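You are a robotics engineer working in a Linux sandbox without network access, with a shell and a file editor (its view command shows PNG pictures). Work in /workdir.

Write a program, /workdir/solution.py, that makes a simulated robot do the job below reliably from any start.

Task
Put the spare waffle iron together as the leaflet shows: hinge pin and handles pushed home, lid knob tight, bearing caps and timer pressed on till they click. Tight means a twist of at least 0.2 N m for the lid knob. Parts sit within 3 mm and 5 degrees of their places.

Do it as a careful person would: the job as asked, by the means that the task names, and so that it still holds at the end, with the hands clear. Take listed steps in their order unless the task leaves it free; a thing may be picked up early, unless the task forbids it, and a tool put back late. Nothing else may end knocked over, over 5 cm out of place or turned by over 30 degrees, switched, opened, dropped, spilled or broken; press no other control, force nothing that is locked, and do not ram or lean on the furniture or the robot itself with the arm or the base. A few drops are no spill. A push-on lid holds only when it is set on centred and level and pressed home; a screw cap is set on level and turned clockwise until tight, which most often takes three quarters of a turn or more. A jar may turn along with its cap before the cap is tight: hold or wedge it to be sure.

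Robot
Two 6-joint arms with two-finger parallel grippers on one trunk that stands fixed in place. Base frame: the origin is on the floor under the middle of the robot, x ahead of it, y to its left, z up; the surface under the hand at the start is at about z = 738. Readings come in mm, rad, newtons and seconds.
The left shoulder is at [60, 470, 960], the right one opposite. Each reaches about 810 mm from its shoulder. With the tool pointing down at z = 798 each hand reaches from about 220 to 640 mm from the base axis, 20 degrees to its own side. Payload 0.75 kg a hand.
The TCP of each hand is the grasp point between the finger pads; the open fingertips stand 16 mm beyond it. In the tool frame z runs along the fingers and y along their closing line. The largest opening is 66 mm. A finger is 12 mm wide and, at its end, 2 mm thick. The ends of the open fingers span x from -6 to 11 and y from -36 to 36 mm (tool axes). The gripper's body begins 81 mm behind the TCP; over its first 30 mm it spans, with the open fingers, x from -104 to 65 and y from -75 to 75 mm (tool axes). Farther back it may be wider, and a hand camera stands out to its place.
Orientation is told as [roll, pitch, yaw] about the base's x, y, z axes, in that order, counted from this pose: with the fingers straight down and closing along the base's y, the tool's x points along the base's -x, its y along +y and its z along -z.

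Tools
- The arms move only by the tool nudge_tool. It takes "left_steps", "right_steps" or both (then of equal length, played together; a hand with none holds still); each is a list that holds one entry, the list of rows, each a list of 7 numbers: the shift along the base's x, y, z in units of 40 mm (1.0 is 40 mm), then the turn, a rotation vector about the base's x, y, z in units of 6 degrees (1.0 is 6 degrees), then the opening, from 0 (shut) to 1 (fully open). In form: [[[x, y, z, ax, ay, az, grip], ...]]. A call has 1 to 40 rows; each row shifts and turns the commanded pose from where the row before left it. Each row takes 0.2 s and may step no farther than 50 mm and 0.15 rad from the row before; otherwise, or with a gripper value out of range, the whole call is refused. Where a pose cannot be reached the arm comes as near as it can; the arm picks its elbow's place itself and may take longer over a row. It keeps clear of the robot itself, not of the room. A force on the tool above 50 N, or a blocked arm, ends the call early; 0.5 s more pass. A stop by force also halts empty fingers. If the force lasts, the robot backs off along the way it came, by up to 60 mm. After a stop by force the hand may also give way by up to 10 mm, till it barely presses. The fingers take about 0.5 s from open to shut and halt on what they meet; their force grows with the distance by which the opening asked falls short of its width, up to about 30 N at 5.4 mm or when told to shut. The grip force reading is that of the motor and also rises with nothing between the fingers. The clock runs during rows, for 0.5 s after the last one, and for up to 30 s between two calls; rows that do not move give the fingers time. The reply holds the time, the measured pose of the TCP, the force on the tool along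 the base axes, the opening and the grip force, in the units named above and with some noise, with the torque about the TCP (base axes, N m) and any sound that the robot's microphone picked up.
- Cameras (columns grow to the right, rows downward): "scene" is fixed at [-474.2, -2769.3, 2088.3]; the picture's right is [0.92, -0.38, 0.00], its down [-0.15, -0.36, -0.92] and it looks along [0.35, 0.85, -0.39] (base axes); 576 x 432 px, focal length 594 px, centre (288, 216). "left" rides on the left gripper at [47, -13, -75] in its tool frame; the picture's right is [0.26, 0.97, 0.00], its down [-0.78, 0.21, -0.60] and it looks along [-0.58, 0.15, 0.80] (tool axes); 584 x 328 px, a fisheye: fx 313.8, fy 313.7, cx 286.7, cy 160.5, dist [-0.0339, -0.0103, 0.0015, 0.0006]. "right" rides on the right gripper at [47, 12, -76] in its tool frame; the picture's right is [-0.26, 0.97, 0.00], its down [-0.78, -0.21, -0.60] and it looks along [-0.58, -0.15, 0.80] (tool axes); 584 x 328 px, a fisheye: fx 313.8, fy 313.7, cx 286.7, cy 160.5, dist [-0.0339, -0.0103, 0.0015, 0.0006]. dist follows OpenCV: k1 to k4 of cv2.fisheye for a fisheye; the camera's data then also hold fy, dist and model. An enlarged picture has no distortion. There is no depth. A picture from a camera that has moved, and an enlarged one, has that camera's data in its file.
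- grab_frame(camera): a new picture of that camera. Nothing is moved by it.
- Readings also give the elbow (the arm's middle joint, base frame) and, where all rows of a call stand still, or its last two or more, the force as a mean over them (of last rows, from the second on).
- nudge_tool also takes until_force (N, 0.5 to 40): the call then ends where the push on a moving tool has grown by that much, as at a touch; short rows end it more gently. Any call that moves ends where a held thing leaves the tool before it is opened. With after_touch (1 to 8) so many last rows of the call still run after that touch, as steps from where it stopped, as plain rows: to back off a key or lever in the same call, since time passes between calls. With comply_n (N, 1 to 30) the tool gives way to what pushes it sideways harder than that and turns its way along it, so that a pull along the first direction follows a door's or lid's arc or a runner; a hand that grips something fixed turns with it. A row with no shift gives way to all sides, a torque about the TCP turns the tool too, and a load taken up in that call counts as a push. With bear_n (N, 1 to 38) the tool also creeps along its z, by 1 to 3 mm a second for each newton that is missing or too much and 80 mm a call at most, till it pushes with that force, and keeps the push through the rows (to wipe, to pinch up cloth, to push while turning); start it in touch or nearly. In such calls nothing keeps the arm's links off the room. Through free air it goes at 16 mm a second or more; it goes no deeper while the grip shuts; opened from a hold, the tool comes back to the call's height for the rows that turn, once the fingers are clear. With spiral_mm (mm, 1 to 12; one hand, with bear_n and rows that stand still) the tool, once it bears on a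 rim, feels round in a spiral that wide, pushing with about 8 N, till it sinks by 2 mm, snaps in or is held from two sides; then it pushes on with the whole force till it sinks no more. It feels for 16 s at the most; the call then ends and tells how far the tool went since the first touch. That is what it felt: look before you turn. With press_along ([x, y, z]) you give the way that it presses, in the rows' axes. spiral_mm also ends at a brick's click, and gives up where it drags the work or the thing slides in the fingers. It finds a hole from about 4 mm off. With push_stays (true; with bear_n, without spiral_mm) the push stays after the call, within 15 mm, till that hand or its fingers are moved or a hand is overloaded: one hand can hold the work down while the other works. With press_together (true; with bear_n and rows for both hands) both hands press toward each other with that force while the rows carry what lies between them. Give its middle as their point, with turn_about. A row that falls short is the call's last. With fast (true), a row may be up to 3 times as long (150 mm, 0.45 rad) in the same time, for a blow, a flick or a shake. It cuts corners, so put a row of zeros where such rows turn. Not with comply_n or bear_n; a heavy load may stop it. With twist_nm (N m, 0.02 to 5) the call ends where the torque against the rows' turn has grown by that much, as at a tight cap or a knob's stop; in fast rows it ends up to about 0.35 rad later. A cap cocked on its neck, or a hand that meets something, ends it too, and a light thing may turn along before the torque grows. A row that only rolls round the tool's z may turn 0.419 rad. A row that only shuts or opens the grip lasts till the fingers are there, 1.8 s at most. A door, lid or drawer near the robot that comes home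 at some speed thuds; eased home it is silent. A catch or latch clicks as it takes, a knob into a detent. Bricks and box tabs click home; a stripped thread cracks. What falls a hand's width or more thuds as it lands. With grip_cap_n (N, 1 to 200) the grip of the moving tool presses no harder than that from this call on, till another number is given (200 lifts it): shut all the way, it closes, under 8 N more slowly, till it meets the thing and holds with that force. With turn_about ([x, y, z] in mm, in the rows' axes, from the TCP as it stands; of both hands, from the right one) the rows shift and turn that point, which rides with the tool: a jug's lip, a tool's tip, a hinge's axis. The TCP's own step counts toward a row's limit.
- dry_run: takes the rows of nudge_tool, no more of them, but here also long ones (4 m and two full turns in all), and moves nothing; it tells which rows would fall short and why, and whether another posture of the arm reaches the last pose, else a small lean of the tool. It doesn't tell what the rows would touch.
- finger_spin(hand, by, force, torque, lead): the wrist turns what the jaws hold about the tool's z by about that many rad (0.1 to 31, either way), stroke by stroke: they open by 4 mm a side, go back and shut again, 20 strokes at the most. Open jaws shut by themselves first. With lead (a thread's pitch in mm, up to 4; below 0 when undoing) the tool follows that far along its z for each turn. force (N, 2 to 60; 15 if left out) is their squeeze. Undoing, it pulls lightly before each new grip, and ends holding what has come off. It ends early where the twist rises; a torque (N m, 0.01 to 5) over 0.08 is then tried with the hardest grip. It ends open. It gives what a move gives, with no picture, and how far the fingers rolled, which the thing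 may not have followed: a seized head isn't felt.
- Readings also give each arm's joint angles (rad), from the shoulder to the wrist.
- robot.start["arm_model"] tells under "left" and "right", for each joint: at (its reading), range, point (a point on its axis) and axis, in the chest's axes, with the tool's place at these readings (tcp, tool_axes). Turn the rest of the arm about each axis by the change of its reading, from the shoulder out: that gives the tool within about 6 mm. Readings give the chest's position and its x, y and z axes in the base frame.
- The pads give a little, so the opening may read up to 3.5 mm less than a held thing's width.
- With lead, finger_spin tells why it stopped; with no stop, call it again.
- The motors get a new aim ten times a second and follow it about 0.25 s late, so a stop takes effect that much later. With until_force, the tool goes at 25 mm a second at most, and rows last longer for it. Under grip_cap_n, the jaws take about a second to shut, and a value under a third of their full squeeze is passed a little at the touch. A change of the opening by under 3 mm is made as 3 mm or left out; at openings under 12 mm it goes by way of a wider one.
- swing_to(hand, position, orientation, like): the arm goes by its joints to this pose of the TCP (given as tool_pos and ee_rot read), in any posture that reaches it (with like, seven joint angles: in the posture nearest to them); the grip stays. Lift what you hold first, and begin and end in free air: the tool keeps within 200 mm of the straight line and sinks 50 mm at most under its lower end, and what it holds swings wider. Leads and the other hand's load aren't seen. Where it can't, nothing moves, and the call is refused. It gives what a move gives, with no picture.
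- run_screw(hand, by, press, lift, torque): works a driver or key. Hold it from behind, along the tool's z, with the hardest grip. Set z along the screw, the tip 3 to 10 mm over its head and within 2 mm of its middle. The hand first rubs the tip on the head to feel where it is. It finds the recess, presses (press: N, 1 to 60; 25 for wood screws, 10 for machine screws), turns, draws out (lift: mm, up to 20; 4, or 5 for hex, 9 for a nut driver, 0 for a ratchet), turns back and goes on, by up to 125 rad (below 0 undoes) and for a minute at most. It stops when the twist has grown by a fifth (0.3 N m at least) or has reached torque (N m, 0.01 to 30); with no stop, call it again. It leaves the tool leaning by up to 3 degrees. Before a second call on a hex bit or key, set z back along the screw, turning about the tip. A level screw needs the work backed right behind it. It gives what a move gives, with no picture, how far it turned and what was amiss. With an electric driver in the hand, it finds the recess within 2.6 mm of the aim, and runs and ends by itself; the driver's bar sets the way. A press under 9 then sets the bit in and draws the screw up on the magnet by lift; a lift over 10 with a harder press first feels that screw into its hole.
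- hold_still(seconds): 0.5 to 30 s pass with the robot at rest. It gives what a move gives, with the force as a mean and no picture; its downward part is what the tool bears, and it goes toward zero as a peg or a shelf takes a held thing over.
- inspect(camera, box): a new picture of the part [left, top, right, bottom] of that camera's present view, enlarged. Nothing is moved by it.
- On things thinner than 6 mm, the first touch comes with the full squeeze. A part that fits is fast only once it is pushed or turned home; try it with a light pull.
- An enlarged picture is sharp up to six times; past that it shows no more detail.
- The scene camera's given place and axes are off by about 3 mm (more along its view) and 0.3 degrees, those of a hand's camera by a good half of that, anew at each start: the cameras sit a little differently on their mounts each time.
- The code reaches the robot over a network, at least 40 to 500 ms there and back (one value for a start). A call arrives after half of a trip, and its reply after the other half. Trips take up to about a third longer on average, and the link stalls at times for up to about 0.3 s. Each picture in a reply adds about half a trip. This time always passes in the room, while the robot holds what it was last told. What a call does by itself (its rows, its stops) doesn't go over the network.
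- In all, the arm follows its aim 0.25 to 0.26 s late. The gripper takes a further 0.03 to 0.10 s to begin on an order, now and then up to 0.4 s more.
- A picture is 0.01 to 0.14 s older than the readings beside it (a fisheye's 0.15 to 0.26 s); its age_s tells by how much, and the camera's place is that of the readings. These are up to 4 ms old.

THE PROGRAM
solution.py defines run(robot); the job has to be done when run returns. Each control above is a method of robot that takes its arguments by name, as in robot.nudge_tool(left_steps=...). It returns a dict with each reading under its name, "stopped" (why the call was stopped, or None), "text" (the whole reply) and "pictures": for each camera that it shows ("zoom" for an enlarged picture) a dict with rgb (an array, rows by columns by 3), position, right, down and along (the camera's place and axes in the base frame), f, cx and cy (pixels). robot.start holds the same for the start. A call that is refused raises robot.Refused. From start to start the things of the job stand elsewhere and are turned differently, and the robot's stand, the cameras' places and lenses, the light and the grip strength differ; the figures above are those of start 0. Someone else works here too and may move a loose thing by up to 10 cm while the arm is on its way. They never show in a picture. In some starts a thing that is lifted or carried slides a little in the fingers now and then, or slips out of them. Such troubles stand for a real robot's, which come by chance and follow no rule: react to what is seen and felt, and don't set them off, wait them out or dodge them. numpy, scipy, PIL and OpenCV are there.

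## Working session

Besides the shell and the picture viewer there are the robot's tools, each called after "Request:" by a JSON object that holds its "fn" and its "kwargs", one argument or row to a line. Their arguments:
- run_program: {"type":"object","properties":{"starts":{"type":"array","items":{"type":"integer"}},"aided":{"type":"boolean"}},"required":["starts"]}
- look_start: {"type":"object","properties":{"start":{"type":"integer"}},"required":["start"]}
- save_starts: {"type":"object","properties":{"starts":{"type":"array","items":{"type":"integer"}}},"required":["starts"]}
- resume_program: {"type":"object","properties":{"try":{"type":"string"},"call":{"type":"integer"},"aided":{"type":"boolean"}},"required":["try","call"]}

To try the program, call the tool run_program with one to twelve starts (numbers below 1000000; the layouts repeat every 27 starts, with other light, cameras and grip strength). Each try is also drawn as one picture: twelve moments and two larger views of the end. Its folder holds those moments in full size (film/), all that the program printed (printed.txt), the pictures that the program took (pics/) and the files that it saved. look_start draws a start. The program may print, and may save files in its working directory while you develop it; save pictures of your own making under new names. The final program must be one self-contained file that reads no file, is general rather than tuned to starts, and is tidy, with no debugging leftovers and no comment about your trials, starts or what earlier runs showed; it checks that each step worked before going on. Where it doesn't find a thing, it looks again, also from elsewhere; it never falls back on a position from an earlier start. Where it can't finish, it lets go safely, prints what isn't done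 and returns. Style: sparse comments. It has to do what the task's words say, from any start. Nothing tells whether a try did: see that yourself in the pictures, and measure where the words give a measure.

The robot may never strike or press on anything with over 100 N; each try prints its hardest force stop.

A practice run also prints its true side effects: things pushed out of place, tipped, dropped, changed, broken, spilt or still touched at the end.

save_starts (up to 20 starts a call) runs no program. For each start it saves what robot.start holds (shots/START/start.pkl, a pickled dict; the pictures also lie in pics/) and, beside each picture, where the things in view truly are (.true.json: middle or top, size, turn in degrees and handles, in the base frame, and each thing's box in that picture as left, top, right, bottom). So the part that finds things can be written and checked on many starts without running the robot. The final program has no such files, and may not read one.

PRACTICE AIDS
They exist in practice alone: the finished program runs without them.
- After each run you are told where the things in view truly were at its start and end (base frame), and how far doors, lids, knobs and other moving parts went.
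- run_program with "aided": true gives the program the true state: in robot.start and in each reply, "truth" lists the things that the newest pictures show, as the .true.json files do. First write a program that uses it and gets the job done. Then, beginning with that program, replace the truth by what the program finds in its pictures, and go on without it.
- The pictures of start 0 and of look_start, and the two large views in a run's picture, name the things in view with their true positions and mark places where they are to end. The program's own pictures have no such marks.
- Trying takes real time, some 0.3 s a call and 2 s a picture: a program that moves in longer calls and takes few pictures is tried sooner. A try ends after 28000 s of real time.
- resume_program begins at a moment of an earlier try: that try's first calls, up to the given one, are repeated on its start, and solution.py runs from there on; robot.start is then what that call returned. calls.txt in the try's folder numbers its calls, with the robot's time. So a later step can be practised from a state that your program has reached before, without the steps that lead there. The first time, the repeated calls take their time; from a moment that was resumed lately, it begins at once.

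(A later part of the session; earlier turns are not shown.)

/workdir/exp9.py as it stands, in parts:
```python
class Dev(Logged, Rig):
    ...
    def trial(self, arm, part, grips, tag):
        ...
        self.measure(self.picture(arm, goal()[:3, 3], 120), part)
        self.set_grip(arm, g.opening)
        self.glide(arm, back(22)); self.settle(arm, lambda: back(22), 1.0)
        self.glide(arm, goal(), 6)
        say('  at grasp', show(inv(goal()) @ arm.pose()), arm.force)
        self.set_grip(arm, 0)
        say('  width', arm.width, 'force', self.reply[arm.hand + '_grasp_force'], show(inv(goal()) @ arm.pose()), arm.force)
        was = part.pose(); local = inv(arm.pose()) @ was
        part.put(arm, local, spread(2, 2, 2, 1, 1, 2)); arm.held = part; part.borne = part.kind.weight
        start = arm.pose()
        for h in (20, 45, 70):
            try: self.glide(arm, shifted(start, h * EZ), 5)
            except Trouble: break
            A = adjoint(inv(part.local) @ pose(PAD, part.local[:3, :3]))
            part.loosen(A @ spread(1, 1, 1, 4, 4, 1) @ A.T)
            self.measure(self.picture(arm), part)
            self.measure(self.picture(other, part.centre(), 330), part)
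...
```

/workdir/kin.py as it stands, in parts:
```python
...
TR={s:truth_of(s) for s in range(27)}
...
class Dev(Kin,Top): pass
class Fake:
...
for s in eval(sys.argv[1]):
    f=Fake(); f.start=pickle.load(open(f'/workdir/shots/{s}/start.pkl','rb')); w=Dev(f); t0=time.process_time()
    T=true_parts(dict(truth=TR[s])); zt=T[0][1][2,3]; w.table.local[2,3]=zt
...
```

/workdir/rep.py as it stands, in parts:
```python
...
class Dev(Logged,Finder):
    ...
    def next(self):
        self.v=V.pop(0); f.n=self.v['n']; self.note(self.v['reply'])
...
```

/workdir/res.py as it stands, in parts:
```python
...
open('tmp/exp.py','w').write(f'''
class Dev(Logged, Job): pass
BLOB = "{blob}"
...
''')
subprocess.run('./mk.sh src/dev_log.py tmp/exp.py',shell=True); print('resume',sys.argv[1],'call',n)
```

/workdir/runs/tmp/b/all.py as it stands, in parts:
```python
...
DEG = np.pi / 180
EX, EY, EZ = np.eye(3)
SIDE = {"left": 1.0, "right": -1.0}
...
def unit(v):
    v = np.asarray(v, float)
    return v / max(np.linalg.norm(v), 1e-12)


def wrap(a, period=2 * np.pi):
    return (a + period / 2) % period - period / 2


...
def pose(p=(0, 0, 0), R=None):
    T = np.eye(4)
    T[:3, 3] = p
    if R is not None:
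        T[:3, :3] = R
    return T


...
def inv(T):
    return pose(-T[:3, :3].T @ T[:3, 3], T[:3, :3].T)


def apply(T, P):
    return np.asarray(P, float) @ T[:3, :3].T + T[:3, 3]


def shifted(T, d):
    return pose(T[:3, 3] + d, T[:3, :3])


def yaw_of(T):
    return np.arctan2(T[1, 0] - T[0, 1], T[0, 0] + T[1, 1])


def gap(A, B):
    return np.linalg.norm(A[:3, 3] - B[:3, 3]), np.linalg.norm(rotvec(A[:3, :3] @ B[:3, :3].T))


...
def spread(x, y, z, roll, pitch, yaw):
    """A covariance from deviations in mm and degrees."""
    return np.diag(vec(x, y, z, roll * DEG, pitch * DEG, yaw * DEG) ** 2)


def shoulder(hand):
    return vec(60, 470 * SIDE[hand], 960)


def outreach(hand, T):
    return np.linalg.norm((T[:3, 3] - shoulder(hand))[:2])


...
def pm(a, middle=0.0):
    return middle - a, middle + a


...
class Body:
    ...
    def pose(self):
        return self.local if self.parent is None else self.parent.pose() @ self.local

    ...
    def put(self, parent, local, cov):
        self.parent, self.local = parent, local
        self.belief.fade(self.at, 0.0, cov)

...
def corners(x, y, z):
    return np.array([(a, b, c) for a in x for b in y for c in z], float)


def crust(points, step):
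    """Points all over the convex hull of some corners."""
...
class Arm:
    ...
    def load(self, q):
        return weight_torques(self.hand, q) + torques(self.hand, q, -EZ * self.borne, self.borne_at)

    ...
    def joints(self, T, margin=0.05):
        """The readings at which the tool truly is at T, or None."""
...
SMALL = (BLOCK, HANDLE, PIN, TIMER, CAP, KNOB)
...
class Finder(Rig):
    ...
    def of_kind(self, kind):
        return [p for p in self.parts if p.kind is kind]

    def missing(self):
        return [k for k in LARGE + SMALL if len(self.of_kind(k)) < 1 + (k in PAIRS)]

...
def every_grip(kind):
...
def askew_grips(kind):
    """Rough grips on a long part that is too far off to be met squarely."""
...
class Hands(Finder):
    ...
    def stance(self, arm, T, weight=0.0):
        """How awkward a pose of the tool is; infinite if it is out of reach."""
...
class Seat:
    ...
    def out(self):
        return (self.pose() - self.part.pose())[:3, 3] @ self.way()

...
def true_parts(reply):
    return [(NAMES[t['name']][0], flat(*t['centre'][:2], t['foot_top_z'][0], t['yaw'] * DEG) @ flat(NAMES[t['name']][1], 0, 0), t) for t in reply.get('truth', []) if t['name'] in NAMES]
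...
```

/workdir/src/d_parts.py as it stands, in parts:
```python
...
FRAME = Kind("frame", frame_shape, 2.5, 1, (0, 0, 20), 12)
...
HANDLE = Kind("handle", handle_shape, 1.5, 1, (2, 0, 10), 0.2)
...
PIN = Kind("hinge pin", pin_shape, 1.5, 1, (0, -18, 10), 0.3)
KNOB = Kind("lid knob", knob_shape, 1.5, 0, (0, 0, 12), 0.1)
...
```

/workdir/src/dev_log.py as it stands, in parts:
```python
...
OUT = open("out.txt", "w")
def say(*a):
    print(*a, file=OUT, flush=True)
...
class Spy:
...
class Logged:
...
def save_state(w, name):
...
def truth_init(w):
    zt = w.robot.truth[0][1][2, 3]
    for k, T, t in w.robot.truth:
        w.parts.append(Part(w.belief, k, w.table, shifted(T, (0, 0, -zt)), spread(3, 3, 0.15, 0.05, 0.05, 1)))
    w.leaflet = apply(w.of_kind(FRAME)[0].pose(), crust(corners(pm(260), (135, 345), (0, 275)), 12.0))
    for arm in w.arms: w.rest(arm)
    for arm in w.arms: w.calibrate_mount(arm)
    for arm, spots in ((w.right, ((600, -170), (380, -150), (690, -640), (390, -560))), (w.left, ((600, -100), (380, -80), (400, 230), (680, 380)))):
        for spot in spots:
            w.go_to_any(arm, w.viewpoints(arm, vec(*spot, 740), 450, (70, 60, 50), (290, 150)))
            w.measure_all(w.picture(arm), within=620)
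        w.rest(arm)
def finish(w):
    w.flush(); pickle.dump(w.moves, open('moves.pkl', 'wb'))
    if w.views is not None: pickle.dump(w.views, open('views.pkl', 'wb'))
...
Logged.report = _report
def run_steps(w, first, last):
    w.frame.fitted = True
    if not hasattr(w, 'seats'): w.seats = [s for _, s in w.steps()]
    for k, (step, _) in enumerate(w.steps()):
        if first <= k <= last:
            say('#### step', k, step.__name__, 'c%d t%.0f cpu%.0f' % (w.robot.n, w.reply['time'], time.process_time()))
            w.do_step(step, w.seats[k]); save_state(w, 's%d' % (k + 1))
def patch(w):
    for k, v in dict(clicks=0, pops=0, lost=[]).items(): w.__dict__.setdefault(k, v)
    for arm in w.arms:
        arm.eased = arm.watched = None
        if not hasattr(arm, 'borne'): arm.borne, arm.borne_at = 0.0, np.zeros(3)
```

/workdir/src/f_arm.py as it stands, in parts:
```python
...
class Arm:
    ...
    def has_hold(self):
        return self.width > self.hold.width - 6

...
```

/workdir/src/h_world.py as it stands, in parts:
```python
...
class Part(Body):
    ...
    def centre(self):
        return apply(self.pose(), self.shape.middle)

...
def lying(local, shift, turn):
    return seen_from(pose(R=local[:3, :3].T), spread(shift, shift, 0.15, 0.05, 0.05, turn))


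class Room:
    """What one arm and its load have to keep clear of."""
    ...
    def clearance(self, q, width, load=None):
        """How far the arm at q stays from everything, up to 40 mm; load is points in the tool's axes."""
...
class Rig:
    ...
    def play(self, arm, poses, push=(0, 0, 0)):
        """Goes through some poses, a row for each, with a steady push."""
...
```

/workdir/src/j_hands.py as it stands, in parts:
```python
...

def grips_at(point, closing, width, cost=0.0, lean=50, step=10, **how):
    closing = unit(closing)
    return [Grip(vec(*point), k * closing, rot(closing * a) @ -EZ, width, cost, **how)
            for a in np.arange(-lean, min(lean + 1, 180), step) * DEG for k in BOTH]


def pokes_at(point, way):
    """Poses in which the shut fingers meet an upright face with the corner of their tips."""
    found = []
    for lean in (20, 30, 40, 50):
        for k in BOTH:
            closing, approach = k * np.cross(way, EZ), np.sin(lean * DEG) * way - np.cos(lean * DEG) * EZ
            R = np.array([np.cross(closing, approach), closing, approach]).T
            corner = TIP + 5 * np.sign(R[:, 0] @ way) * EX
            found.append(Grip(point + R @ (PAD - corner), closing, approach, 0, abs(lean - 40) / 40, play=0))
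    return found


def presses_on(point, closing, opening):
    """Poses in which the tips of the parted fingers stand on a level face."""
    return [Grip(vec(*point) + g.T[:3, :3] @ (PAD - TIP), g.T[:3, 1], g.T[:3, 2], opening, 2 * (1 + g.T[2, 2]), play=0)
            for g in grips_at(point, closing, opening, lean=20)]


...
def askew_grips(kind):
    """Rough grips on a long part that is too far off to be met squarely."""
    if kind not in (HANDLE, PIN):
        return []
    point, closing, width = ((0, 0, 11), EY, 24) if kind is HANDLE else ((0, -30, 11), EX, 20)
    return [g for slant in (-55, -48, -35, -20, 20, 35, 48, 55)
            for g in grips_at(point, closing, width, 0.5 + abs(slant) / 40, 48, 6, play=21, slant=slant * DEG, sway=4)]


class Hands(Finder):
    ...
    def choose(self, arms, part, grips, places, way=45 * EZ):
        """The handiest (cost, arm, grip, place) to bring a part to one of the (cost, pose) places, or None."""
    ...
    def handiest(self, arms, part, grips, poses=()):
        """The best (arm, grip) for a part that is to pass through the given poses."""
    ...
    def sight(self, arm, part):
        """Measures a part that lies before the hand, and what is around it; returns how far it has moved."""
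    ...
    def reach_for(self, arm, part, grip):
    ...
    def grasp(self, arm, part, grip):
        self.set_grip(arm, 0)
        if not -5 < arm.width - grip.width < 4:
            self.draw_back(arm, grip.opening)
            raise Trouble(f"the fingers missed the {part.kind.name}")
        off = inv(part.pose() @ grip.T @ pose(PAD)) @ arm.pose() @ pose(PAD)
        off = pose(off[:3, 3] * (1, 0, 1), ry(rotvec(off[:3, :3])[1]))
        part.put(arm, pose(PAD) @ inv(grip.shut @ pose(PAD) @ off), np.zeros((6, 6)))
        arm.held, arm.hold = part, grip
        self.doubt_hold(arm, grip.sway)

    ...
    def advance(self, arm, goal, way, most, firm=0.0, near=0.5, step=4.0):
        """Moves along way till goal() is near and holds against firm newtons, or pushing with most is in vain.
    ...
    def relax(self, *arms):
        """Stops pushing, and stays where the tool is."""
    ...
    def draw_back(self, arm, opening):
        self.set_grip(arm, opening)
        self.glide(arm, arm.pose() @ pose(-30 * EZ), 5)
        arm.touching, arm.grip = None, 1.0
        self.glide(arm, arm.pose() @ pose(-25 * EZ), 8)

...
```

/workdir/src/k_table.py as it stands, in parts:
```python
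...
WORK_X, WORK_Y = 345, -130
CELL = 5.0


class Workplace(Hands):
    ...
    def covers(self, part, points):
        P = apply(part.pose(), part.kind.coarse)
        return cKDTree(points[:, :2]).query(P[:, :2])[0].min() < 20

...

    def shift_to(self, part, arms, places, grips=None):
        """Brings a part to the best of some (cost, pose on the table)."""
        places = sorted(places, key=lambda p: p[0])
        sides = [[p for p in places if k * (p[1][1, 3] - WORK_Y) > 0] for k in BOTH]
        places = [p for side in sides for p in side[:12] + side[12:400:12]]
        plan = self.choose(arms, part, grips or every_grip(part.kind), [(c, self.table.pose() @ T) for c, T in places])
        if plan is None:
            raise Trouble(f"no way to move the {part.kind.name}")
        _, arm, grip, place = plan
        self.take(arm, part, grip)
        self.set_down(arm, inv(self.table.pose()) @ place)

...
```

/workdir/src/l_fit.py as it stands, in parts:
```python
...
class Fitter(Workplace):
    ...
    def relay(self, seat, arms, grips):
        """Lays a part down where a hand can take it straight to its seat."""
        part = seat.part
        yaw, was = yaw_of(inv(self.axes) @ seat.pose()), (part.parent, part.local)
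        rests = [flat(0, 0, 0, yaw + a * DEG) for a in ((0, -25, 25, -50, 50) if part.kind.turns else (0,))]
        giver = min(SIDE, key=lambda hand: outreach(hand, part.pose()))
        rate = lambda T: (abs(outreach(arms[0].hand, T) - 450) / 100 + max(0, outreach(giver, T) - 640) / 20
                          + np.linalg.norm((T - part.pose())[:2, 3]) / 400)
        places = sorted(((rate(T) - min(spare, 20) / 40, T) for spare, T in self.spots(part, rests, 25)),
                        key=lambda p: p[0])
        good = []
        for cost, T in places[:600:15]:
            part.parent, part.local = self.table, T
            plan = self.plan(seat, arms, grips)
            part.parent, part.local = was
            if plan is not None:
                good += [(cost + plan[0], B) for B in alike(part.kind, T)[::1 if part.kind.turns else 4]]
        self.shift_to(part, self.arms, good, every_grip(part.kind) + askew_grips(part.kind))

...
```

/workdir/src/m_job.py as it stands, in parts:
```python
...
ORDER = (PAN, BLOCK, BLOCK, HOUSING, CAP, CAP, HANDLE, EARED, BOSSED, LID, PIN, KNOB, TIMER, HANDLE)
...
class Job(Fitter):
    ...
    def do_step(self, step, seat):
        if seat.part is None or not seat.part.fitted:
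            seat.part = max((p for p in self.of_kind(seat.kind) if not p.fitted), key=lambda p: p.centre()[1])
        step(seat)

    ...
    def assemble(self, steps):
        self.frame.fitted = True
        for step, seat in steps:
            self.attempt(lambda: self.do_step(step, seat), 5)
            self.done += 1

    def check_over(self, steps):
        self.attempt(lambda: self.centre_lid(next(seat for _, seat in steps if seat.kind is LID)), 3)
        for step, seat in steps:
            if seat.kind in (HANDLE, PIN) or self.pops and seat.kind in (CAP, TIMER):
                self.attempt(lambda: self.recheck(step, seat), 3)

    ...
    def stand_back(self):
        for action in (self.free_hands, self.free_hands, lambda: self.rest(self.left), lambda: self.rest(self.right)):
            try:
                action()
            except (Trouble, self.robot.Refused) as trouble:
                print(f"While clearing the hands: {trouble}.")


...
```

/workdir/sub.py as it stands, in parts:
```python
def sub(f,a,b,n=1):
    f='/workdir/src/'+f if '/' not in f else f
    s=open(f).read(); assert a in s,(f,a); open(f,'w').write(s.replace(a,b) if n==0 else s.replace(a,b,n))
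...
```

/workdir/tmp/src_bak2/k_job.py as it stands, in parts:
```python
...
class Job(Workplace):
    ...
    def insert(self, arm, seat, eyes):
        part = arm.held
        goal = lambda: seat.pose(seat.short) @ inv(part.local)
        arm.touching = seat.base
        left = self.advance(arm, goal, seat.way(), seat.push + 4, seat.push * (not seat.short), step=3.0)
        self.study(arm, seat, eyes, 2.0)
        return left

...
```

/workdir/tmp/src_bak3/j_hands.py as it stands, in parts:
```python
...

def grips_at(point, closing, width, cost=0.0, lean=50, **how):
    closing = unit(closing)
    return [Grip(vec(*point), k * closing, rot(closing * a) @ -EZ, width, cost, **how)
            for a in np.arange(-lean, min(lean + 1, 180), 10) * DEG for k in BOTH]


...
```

```bash
cd /workdir && grep -h "adv" runs/03[0-5]*/out.txt | grep -oE " w[0-2]\.[0-9]" | sort | uniq -c; cat > tmp/t1.py <<'EOF'
import sys; sys.argv=['kin.py','[]']
s=open('/workdir/kin.py').read(); exec(s[:s.index('ims=[]')])
s=1
f=Fake(); f.start=pickle.load(open(f'/workdir/shots/{s}/start.pkl','rb')); w=Dev(f)
T=true_parts(dict(truth=TR[s])); zt=T[0][1][2,3]; w.table.local[2,3]=zt
for k,P,t in T:
    if k is HANDLE: w.parts.append(Part(w.belief,k,w.table,shifted(P,(0,0,-zt)),spread(3,3,.15,.05,.05,1)))
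    if k is FRAME: w.leaflet=apply(P,crust(corners(pm(260),(135,345),(0,275)),12.0)); F=P
p=w.parts[1]; arm=w.right; room=Room(w,arm,False); print(apply(inv(F),p.centre()))
for g in every_grip(HANDLE)+askew_grips(HANDLE):
    B=p.pose()@g.T; c=w.stance(arm,B)
    if c<np.inf and B[2,2]<-0.6: print('slant %.0f tilt %.0f stance %.2f back %s clear %.1f'%(g.slant/DEG,np.arccos(-B[2,2])/DEG,c,arm.joints(B@pose(-55*EZ)) is not None,room.clearance(arm.joints(B),g.opening)), B[2,0].round(1), arm.joints(B))
EOF
TAG=a python tmp/t1.py
```

```text
      7  w0.0
[250.93  85.55  10.  ]
slant 55 tilt 48 stance 1.04 back True clear 0.4 -0.7 [ 0.31  1.17  0.84 -0.93  0.68  1.37]
slant 55 tilt 48 stance 1.04 back True clear -15.9 0.7 [ 0.32  1.16  0.87 -0.95  0.67 -1.75]
```

```bash
cd /workdir && grep -A14 -h "== take.*slant -\?[1-9]" runs/0[1-3]*/out.txt | grep -E "== take|held w" | cut -c1-100; grep -h "slant -\?[1-9]" runs/tmp/*/out.txt | sort | uniq -c | sort -k6 | cut -c1-80
```

```text
      1   take handle right r 606 tilt 20 slant -20
```

```bash
cd /workdir && cat > tmp/t1.py <<'EOF'
import sys; sys.argv=['kin.py','[]']
s=open('/workdir/kin.py').read(); exec(s[:s.index('ims=[]')])
for s in range(27):
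    f=Fake(); f.start=pickle.load(open(f'/workdir/shots/{s}/start.pkl','rb')); w=Dev(f)
    T=true_parts(dict(truth=TR[s])); zt=T[0][1][2,3]; w.table.local[2,3]=zt
    for k,P,t in T: w.parts.append(Part(w.belief,k,w.table,shifted(P,(0,0,-zt)),spread(3,3,.15,.05,.05,1)))
    rooms={a:Room(w,a,False) for a in w.arms}; out=[]
    for p in w.parts:
        if p.kind in SMALL:
            def best(gs):
                r=sorted([(g.cost+w.stance(a,p.pose()@g.T),a,g) for a in w.arms for g in gs],key=lambda r:r[0])
                return next(((round(c,1),round(g.slant/DEG)) for c,a,g in r if c<np.inf and rooms[a].clearance(a.joints(p.pose()@g.T),g.opening)>1),None)
            if best(every_grip(p.kind)) is None: out.append((p.kind.name,round(min(outreach(h,p.pose()) for h in SIDE)),p.pose()[:2,3].round(),best(askew_grips(p.kind))))
    if out: print(s,out)
EOF
TAG=a python tmp/t1.py | sed 's/np.float64//g; s/array//g'
```

```text
0 [('handle', 654, ([ 699., -331.]), ((2.0), 35))]
1 [('handle', 691, ([ 742., -358.]), None)]
4 [('timer', 651, ([ 711., -449.]), None)]
5 [('timer', 677, ([ 730., -376.]), None)]
6 [('handle', 669, ([ 727., -422.]), ((2.5), 48))]
9 [('handle', 601, ([ 640., -313.]), ((1.3), -20))]
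12 [('handle', 602, ([ 655., -377.]), ((1.6), 20))]
26 [('handle', 632, ([ 691., -496.]), ((1.4), 20))]
```

```bash
cd /workdir && cat > tmp/p.py <<'EOF'
from sub import *
sub('j_hands.py','def grips_at(point, closing, width, cost=0.0, lean=50, step=10, **how):','def grips_at(point, closing, width, cost=0.0, lean=50, **how):')
sub('j_hands.py','min(lean + 1, 180), step)','min(lean + 1, 180), 10)')
sub('j_hands.py','''(-55, -48, -35, -20, 20, 35, 48, 55)''','(-35, -20, 20, 35)')
sub('j_hands.py','/ 40, 48, 6, play','/ 40, play')
sub('j_hands.py','def presses_on(point, closing, opening):','def presses_on(point, closing, opening, lean=20):')
sub('j_hands.py','opening, lean=20)]','opening, lean=lean)]')
sub('f_arm.py','self.width > self.hold.width - 6','self.width > max(self.hold.width - 6, 0.4 * self.hold.width)')
sub('j_hands.py','''        if not -5 < arm.width - grip.width < 4:''','''        arm.hold = grip
        if not arm.has_hold() or arm.width > grip.width + 4:''')
sub('j_hands.py','arm.held, arm.hold = part, grip','arm.held = part')
sub('k_table.py','''        places = [p for side in sides for p in side[:12] + side[12:400:12]]
        plan = self.choose(arms, part, grips or every_grip(part.kind), [(c, self.table.pose() @ T) for c, T in places])
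''','''        places = [(cost, self.table.pose() @ T) for side in sides for cost, T in side[:12] + side[12:400:12]]
        grips = every_grip(part.kind) + askew_grips(part.kind)
        plan = self.choose(arms, part, grips, places)
        if plan is None and places and part.kind in BACKS:
            self.draw_nearer(part)
            plan = self.choose(arms, part, grips, places)
''')
sub('k_table.py','def shift_to(self, part, arms, places, grips=None):','def shift_to(self, part, arms, places):')
sub('k_table.py',', every_grip(part.kind) + askew_grips(part.kind))',')')
sub('l_fit.py',', every_grip(part.kind) + askew_grips(part.kind))',')')
sub('k_table.py','''CELL = 5.0
''','''CELL = 5.0
BACKS = {HANDLE: presses_on((0, 0, 23), EX, 34, 50), PIN: presses_on((0, -28, 23), EY, 16, 50)}
''')
sub('k_table.py','''    def shift_to(self''','''    def draw_nearer(self, part):
        """Drags a part that lies crosswise and far off towards the shoulder, with the fingertips on its back."""
        arm, grip = self.handiest(self.arms, part, BACKS[part.kind])
        inward = unit((shoulder(arm.hand) - part.centre()) * (1, 1, 0))
        others = np.vstack([apply(p.pose(), p.kind.coarse) for p in self.parts if p is not part])
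        far = 0
        while far < outreach(arm.hand, part.pose()) - 520 and not self.covers(part, others - inward * (far + 5)):
            far += 5
        self.reach_for(arm, part, grip)
        self.advance(arm, lambda: part.pose() @ grip.T, -EZ, 5.0, 3.0)
        start = arm.pose()
        self.play(arm, [shifted(start, inward * d) for d in range(0, far + 1, 5)], -4 * EZ)
        local = shifted(part.local, (arm.pose() - start)[:3, 3] * (1, 1, 0))
        part.put(self.table, local, lying(local, 6, 6))
        self.relax(arm)
        self.draw_back(arm, grip.opening)
        self.sight(arm, part)

    def shift_to(self''')
sub('m_job.py','''            seat.part = max((p for p in self.of_kind(seat.kind) if not p.fitted), key=lambda p: p.centre()[1])
''','''            hand = min(SIDE, key=lambda hand: outreach(hand, seat.pose()))
            seat.part = min((p for p in self.of_kind(seat.kind) if not p.fitted), key=lambda p: outreach(hand, p.pose()))
''')
sub('dev_log.py','''def run_steps(w''','''def _troubled(self, t):
    import traceback
    say('TROUBLE c%d' % self.robot.n, repr(t), '|', ' '.join(f.name for f in traceback.extract_tb(t.__traceback__)[1:]))
Logged.troubled = _troubled
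class Full(Logged, Job):
    def look_at(self, arm, at, d):
        say('=== look', arm.hand, at.round(), 'turn', self.turn, 'c%d cpu %.0f' % (self.robot.n, time.process_time()), [k.name for k in self.missing()])
        super().look_at(arm, at, d)
    def lose(self, part):
        say('LOST c%d' % self.robot.n, part.kind.name); return super().lose(part)
    def steps(self):
        st = super().steps()
        if not hasattr(self, 'seats'): self.seats = [s for _, s in st]
        return [(f, s) for (f, _), s in zip(st, self.seats)]
    def attempt(self, action, most):
        say('#### attempt done=%d' % self.done, (ORDER + (FRAME,))[self.done].name if self.frame.fitted else 'table', 'c%d t%.0f cpu%.0f' % (self.robot.n, self.reply['time'], time.process_time()))
        save_state(self, 's%d' % self.done if self.frame.fitted else 'table')
        return super().attempt(action, most)
    def go_on(self):
        if not self.frame.fitted: self.attempt(self.prepare, 8)
        steps = self.steps(); self.assemble(steps[self.done:]); self.check_over(steps)
def judge(w):
    """the true state against the seats"""
    w.robot.grab_frame(camera='scene')
    F = [T for k, T, t in w.robot.truth if k is FRAME][0]; ideal = {}
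    for s in getattr(w, 'seats', []):
        B = (F if s.base is w.frame else ideal[s.base.kind]) @ s.local; ideal[s.kind] = B
        _, T, t = min([t for t in w.robot.truth if t[0] is s.kind], key=lambda t: gap(t[1], B)[0])
        D = inv(B) @ T
        say('JUDGE %-14s %s yaw %.1f height %.1f' % (s.kind.name, apply(D, s.kind.shape.middle) - s.kind.shape.middle, wrap(yaw_of(D), 2 * np.pi / (s.kind.turns or 9999)) / DEG, t['foot_top_z'][1] - t['foot_top_z'][0]))
def full_run(w, action):
    import traceback
    try:
        action(); say('FINISHED')
    except Exception:
        traceback.print_exc(file=OUT); say('FAILED')
    try:
        w.stand_back(); judge(w)
    except Exception:
        traceback.print_exc(file=OUT)
    finish(w)
def run_steps(w''')
EOF
PYTHONPATH=. python tmp/p.py; cat > exp14.py <<'EOF'

def run(robot):
    w = Full(Spy(robot)); w.moves = []
    full_run(w, w.work)
EOF
python - <<'EOF'
s=open('res.py').read()
s=s.replace("class Dev(Logged, Job): pass","class Dev(Full): pass")
open('res.py','w').write(s)
EOF
python - <<'EOF'
import sys; sys.path.insert(0,'/workdir')
from sub import *
sub('dev_log.py',"dict(clicks=0, pops=0, lost=[])","dict(clicks=0, pops=0, lost=[], turn=0, leads=[])")
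sub('dev_log.py',"    for arm in w.arms:\n        arm.eased","    for p in w.parts:\n        for k, v in dict(trust=3, sense=1, rested=p.local).items(): p.__dict__.setdefault(k, v)\n    if not hasattr(w, 'probe'): w.probe = Part(w.belief, KNOB, w.table, np.eye(4), np.zeros((6, 6)))\n    for arm in w.arms:\n        arm.eased")
EOF
./kin2.sh "[1,6]" "[0,5]"; df -h /workdir | tail -1; du -sh runs runs/035_start24 runs/035_start24/*/ runs/035_start24/views.pkl
```

```text
   trouble handle the right hand does not reach
   trouble handle the right hand does not reach
   trouble handle the right hand does not reach
   trouble handle the right hand does not reach
   trouble handle the right hand does not reach
1 15 handle: the right hand does not reach calls 664 pics 198 cpu 67 [ 405.12 -136.11]
   trouble handle the right hand does not reach
   trouble handle the right hand does not reach
   trouble handle the right hand does not reach
   trouble handle the right hand does not reach
   trouble handle the right hand does not reach
6 15 handle: the right hand does not reach calls 654 pics 194 cpu 56 [ 395.08 -131.9 ]
0 15 ok calls 693 pics 222 cpu 67 [ 361.7 -137.1]
5 15 ok calls 668 pics 213 cpu 55 [ 441.3  -132.49]
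1 attempt do_step do_step fit_handle fit_handle install fetch relay shift_to draw_nearer play attempt do_step do_step fit_handle fit_handle install fetch relay shift_to draw_nearer play attempt do_step do_step fit_handle fit_handle install fetch relay shift_to draw_nearer play attempt do_step do_step fit_handle fit_handle install fetch relay shift_to draw_nearer play attempt do_step do_step fit_handle fit_handle install fetch relay shift_to draw_nearer play assemble attempt do_step do_step fit_handle fit_handle install fetch relay shift_to draw_nearer play |  step handle
6 attempt do_step do_step fit_handle fit_handle install fetch relay shift_to draw_nearer play attempt do_step do_step fit_handle fit_handle install fetch relay shift_to draw_nearer play attempt do_step do_step fit_handle fit_handle install fetch relay shift_to draw_nearer play attempt do_step do_step fit_handle fit_handle install fetch relay shift_to draw_nearer play attempt do_step do_step fit_handle fit_handle install fetch relay shift_to draw_nearer play assemble attempt do_step do_step fit_handle fit_handle install fetch relay shift_to draw_nearer play |  step handle
/dev/vda        252G  3.0G   79G   4% /
1.5G	runs
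```

```bash
cd /workdir && wc -l src/*.py && cat mk.sh && cat exp14.py && cat src/k_table.py
```

```text
   218 src/a_core.py
   182 src/b_shape.py
   113 src/c_edge.py
   167 src/d_parts.py
    42 src/dev_kin.py
   177 src/dev_log.py
    82 src/dev_min.py
   162 src/e_belief.py
   207 src/f_arm.py
   138 src/g_find.py
   342 src/h_world.py
   259 src/i_survey.py
   311 src/j_hands.py
   252 src/k_table.py
   261 src/l_fit.py
   382 src/m_job.py
  3295 total
#!/bin/bash
# usage: mk.sh extra files...
cat src/[a-z]_*.py "$@" > solution.py && python -m py_compile solution.py && wc -l solution.py

def run(robot):
    w = Full(Spy(robot)); w.moves = []
    full_run(w, w.work)


# ---------------------------------------------------------------- making room, and drawing the frame within reach

WORK_X, WORK_Y = 345, -130
CELL = 5.0
BACKS = {HANDLE: presses_on((0, 0, 23), EX, 34, 50), PIN: presses_on((0, -28, 23), EY, 16, 50)}


class Workplace(Hands):
    def plan_table(self):
        """The table reaches at least as far as the parts on it; the frame is to come to its near edge."""
        self.frame, self.housing, self.lid = (self.of_kind(kind)[0] for kind in (FRAME, HOUSING, LID))
        self.axes = flat(*self.frame.local[:2, 3], 0, yaw_of(self.frame.local))
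        P = apply(inv(self.axes), np.vstack([apply(p.local, p.kind.coarse) for p in self.parts]))[:, :2]
        self.low, self.high, self.staged = P.min(0), P.max(0), np.eye(4)
        y = min(0, max(self.low[1] + 106, apply(inv(self.axes), (WORK_X, WORK_Y, 0))[1]))
        for work_y in WORK_Y - np.arange(0, 81, 20):
            x = (work_y - apply(self.axes, (0, y, 0))[1]) / self.axes[1, 0]
            self.lay_lanes(0, 0, x, y)
            if self.housing_places():
                break
        self.under_handles = apply(self.axes @ flat(x, y, 0), crust(corners((170, 262), pm(38), (0, 10)), 8.0))

    def lay_lanes(self, x0, y0, x, y):
        self.stops = [vec(x0, y), vec(x, y)]
        self.lanes = [(vec(x0 - 170, y - 105), vec(x0 + 170, max(y, y0) + 105)),
                      (vec(min(x, x0) - 170, y - 105), vec(max(x, x0) + 170, y + 105))]

    def footprint(self, kind, local):
        return thinned(apply(inv(self.axes) @ local, kind.coarse)[:, :2], 8.0)

    def from_lanes(self, P):
        return np.min([np.linalg.norm(P - np.clip(P, low, high), axis=-1) for low, high in self.lanes]
                      + [np.full(P.shape[:-1], 999.0)], axis=0)

    def covers(self, part, points):
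        P = apply(part.pose(), part.kind.coarse)
        return cKDTree(points[:, :2]).query(P[:, :2])[0].min() < 20

    def in_lane(self, part):
        return (self.from_lanes(self.footprint(part.kind, part.local)).min() < 14
                or part.kind in SMALL and part.kind is not BLOCK and self.covers(part, self.under_handles))

    def spots(self, part, rests, apart, ignore=(), also=()):
        """Free poses on the table for a part, each with the room that it has to spare."""
        origin = self.low - 320
        grid = np.moveaxis(np.indices(((self.high + 320 - origin) / CELL).astype(int)), 0, -1) * CELL + origin
        cells = lambda P: tuple(np.clip(np.round((P - origin) / CELL).astype(int), 0, np.array(grid.shape[:2]) - 1).T)
        empty = np.ones(grid.shape[:2], np.uint8)
        taken = [apply(p.pose(), p.kind.skin) for p in self.parts if p is not part and p not in ignore]
        if part.kind in SMALL and part.kind is not BLOCK:
            taken.append(self.under_handles)
        for P in taken + [self.leaflet, *also]:
            empty[cells(apply(inv(self.axes), P)[:, :2])] = 0
        room = np.minimum(cv2.distanceTransform(empty, cv2.DIST_L2, 5) * CELL - apart, self.from_lanes(grid) - 22)
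        on_table = np.minimum(grid - self.low, self.high - grid).min(-1) - 12
        middles = grid[::2, ::2][on_table[::2, ::2] > 0]
        found = []
        for rest in rests:
            P = apply(rest, part.kind.coarse)
            spare = np.full(len(middles), 99.0)
            for field, points in ((room, P), (on_table, P[P[:, 2] < 12])):
                for p in thinned(points[:, :2], 8.0 if part.kind in SMALL else 16.0):
                    spare = np.minimum(spare, field[cells(middles + p)])
            found += [(s, self.axes @ shifted(rest, (*m, 0))) for s, m in zip(spare, middles) if s > 0]
        return found

    def draw_nearer(self, part):
        """Drags a part that lies crosswise and far off towards the shoulder, with the fingertips on its back."""
        arm, grip = self.handiest(self.arms, part, BACKS[part.kind])
        inward = unit((shoulder(arm.hand) - part.centre()) * (1, 1, 0))
        others = np.vstack([apply(p.pose(), p.kind.coarse) for p in self.parts if p is not part])
        far = 0
        while far < outreach(arm.hand, part.pose()) - 520 and not self.covers(part, others - inward * (far + 5)):
            far += 5
        self.reach_for(arm, part, grip)
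        self.advance(arm, lambda: part.pose() @ grip.T, -EZ, 5.0, 3.0)
        start = arm.pose()
        self.play(arm, [shifted(start, inward * d) for d in range(0, far + 1, 5)], -4 * EZ)
        local = shifted(part.local, (arm.pose() - start)[:3, 3] * (1, 1, 0))
        part.put(self.table, local, lying(local, 6, 6))
        self.relax(arm)
        self.draw_back(arm, grip.opening)
        self.sight(arm, part)

    def shift_to(self, part, arms, places):
        """Brings a part to the best of some (cost, pose on the table)."""
        places = sorted(places, key=lambda p: p[0])
        sides = [[p for p in places if k * (p[1][1, 3] - WORK_Y) > 0] for k in BOTH]
        places = [(cost, self.table.pose() @ T) for side in sides for cost, T in side[:12] + side[12:400:12]]
        grips = every_grip(part.kind) + askew_grips(part.kind)
        plan = self.choose(arms, part, grips, places)
        if plan is None and places and part.kind in BACKS:
            self.draw_nearer(part)
            plan = self.choose(arms, part, grips, places)
        if plan is None:
            raise Trouble(f"no way to move the {part.kind.name}")
        _, arm, grip, place = plan
        self.take(arm, part, grip)
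        self.set_down(arm, inv(self.table.pose()) @ place)

    def parking_places(self, part, also=()):
        """Upright poses for a small part where the hand that is to fit it reaches it well."""
        rests = [flat(0, 0, 0, a * DEG) for a in (range(0, 360, 30) if part.kind.turns else (0,))]
        at_left = lambda T: apply(inv(self.axes), T[:3, 3])[0] < self.stops[1][0] - 170
        either = part.kind in (BLOCK, CAP) and not any(
            p.fitted or at_left(p.pose()) for p in self.of_kind(part.kind) if p is not part)
        places = []
        for spare, T in self.spots(part, rests, 24, also=also):
            out = (T[:3, 3] - shoulder("left" if either and at_left(T) else "right"))[:2]
            far = np.linalg.norm(out)
            across = abs(unit(out) @ T[:2, 0 if part.kind is PIN else 1]) if part.kind.turns else 0
            cost = max(0, far - 490) / 100 * (1 + across) + max(0, 290 - far) / 40 + max(spare / 40, (8 - spare) / 8)
            places += [(cost, B) for B in ([T] if part.kind.turns else alike(part.kind, T)[::4])]
        return places

    def park(self, part, also=()):
        self.shift_to(part, self.arms, self.parking_places(part, also))

    def put_back(self, arm):
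        """Lays the held part down where it came from, or else at the nearest free place."""
        part = arm.held
        if arm.touching is not None:
            self.relax(arm)
            self.lift(arm)
        rests = [flat(0, 0, 0, a * DEG) for a in range(0, 360, 20)]
        rate = lambda T: (gap(T, part.rested)[0] / 300
                          + self.stance(arm, self.table.pose() @ T @ inv(part.local), part.kind.weight))
        for k in range(4):
            places = sorted((T for _, T in self.spots(part, rests, 25)[::7]), key=rate) if k else [part.rested]
            try:
                return self.set_down(arm, places[min(10 * k * k - 10 * k, len(places) - 1)])
            except Trouble:
                if arm.held is None or not arm.has_hold() or k == 3:
                    raise

    def loose_small(self):
        return [p for p in self.parts if p.kind in SMALL and p.parent is self.table]

    def clear_spot(self, part, local):
        wanted = apply(local, part.kind.skin)
        for p in self.loose_small():
            if self.covers(p, wanted):
                self.park(p, [wanted])

    def housing_places(self):
        """Both hands reach the housing if its long stem lies at the frame's front left corner."""
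        corner = self.axes @ flat(*self.stops[-1] + (-190, -105), 0)
        rests = [flat(0, 0, 0, -a * DEG) for a in (10, 17, 24, 31, 38)]
        return [(np.linalg.norm(apply(T, (250, 0, 0)) - corner[:3, 3]) / 25 + abs(yaw_of(inv(corner) @ T) + 0.42) * 2, T)
                for _, T in self.spots(self.housing, rests, 16, self.loose_small())]

    def stage_housing(self):
        if self.housing.parent is not self.table or gap(self.housing.local, self.staged)[0] < 20:
            return
        places = self.housing_places()
        if not places:
            raise Trouble("no room for the housing")
        best = min(places, key=lambda p: p[0])
        self.clear_spot(self.housing, best[1])
        self.shift_to(self.housing, [self.left], [best])
        self.staged = self.housing.local

    def move_lid_aside(self):
        rest = flat(0, 0, 0, yaw_of(inv(self.axes) @ self.lid.local))
        places = [(np.linalg.norm(T[:3, 3] - self.lid.local[:3, 3]) / 100, T)
                  for _, T in self.spots(self.lid, [rest], 14, self.loose_small())]
        if not places:
            raise Trouble("no room for the lid")
        best = min(places, key=lambda p: p[0])
        self.clear_spot(self.lid, best[1])
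        self.shift_to(self.lid, [self.right], [best])

    def prepare(self):
        """Clears a lane, and brings the frame through it to where both hands reach all of it."""
        x, y = apply(inv(self.axes), self.frame.local[:3, 3])[:2]
        self.lay_lanes(x, y, *self.stops[1])
        if self.in_lane(self.lid):
            self.move_lid_aside()
        self.stage_housing()
        while waiting := [p for p in self.loose_small() if self.in_lane(p)]:
            self.park(min(waiting, key=lambda p: p.local[1, 3]))
        if self.lost:
            raise Trouble(f"the {self.lost[0].kind.name} has been moved")
        self.bring_frame()

    def frame_offset(self, stop):
        return apply(self.axes, (*stop, 0)) - self.frame.local[:3, 3]

    def drag_frame(self, arm, stop, press):
        frame, kept, start = self.frame, arm.bias.copy(), arm.pose()
        way = unit(self.frame_offset(stop))
        for _ in range(12):
            left = self.frame_offset(stop)
            if left @ way < 6:
                break
            was = arm.pose()[:3, 3]
            goal = pose((*(was + unit(left) * min(35, np.linalg.norm(left)))[:2], start[2, 3]), start[:3, :3])
            path = self.line(arm, arm.pose(), goal, 4.0)
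            if path is None:
                break
            push = (3 + 0.25 * press) * way - press * EZ
            free = self.send({arm: arm.rows(path, np.linspace(arm.pushing, push, len(path))) + arm.still(2)})
            arm.pushing = push
            self.advanced(arm, lambda: goal, way, 8)
            if free:
                off = arm.q - path[-1]
                arm.bias += 0.5 * off
            frame.local = shifted(frame.local, (arm.pose()[:3, 3] - was) * (1, 1, 0))
            frame.loosen(lying(frame.local, 5, 2.5))
            if not free or not self.measure(self.picture(arm), frame):
                frame.loosen(lying(frame.local, 12, 4))
                break
        arm.bias = kept
        self.relax(arm)

    def pull_frame(self):
        """Hooks the fingertips behind the fence, and draws the frame to the table's near edge."""
        arm, frame, stop = self.right, self.frame, self.stops[0]
        grips = [Grip(vec(0, -84 - 7 * np.sin(a), 18 + 7 * np.cos(a) + 5.5 * np.sin(a)), k * EX, rx(a) @ -EZ, 34, 0)
                 for a in np.arange(0, 41, 5) * DEG for k in BOTH]
        grips = [g for g in grips if g.T[1, 0] < 0]
        _, grip = self.handiest([arm], frame, grips, [shifted(frame.pose(), self.frame_offset(stop))])
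        self.reach_for(arm, frame, grip)
        self.advance(arm, lambda: frame.pose() @ grip.T, -EZ, 10.0, 6.0)
        self.drag_frame(arm, stop, 12)
        self.glide(arm, shifted(arm.pose(), 15 * EZ), 5)
        self.draw_back(arm, grip.opening)
        self.sight(arm, frame)

    def slide_frame(self):
        """Draws the frame sideways by one of its posts."""
        offset = self.frame_offset(self.stops[1])
        arm = self.left if offset[1] > 0 else self.right
        x = -150 * SIDE[arm.hand]
        grips = grips_at((x, 0, 72), EY, 56, lean=70, play=5) + grips_at((x, 0, 80), EX, 30, 0.3, 70)
        _, grip = self.handiest([arm], self.frame, grips, [shifted(self.frame.pose(), offset)])
        self.reach_for(arm, self.frame, grip)
        self.set_grip(arm, 0)
        self.drag_frame(arm, self.stops[1], 0)
        self.draw_back(arm, grip.opening)
        self.sight(arm, self.frame)

    def bring_frame(self):
        for _ in range(3):
            if self.frame_offset(self.stops[0]) @ self.axes[:3, 1] < -15:
                self.pull_frame()
        for _ in range(3):
            if abs(self.frame_offset(self.stops[1]) @ self.axes[:3, 0]) > 15:
                self.slide_frame()
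        self.lanes = []
```

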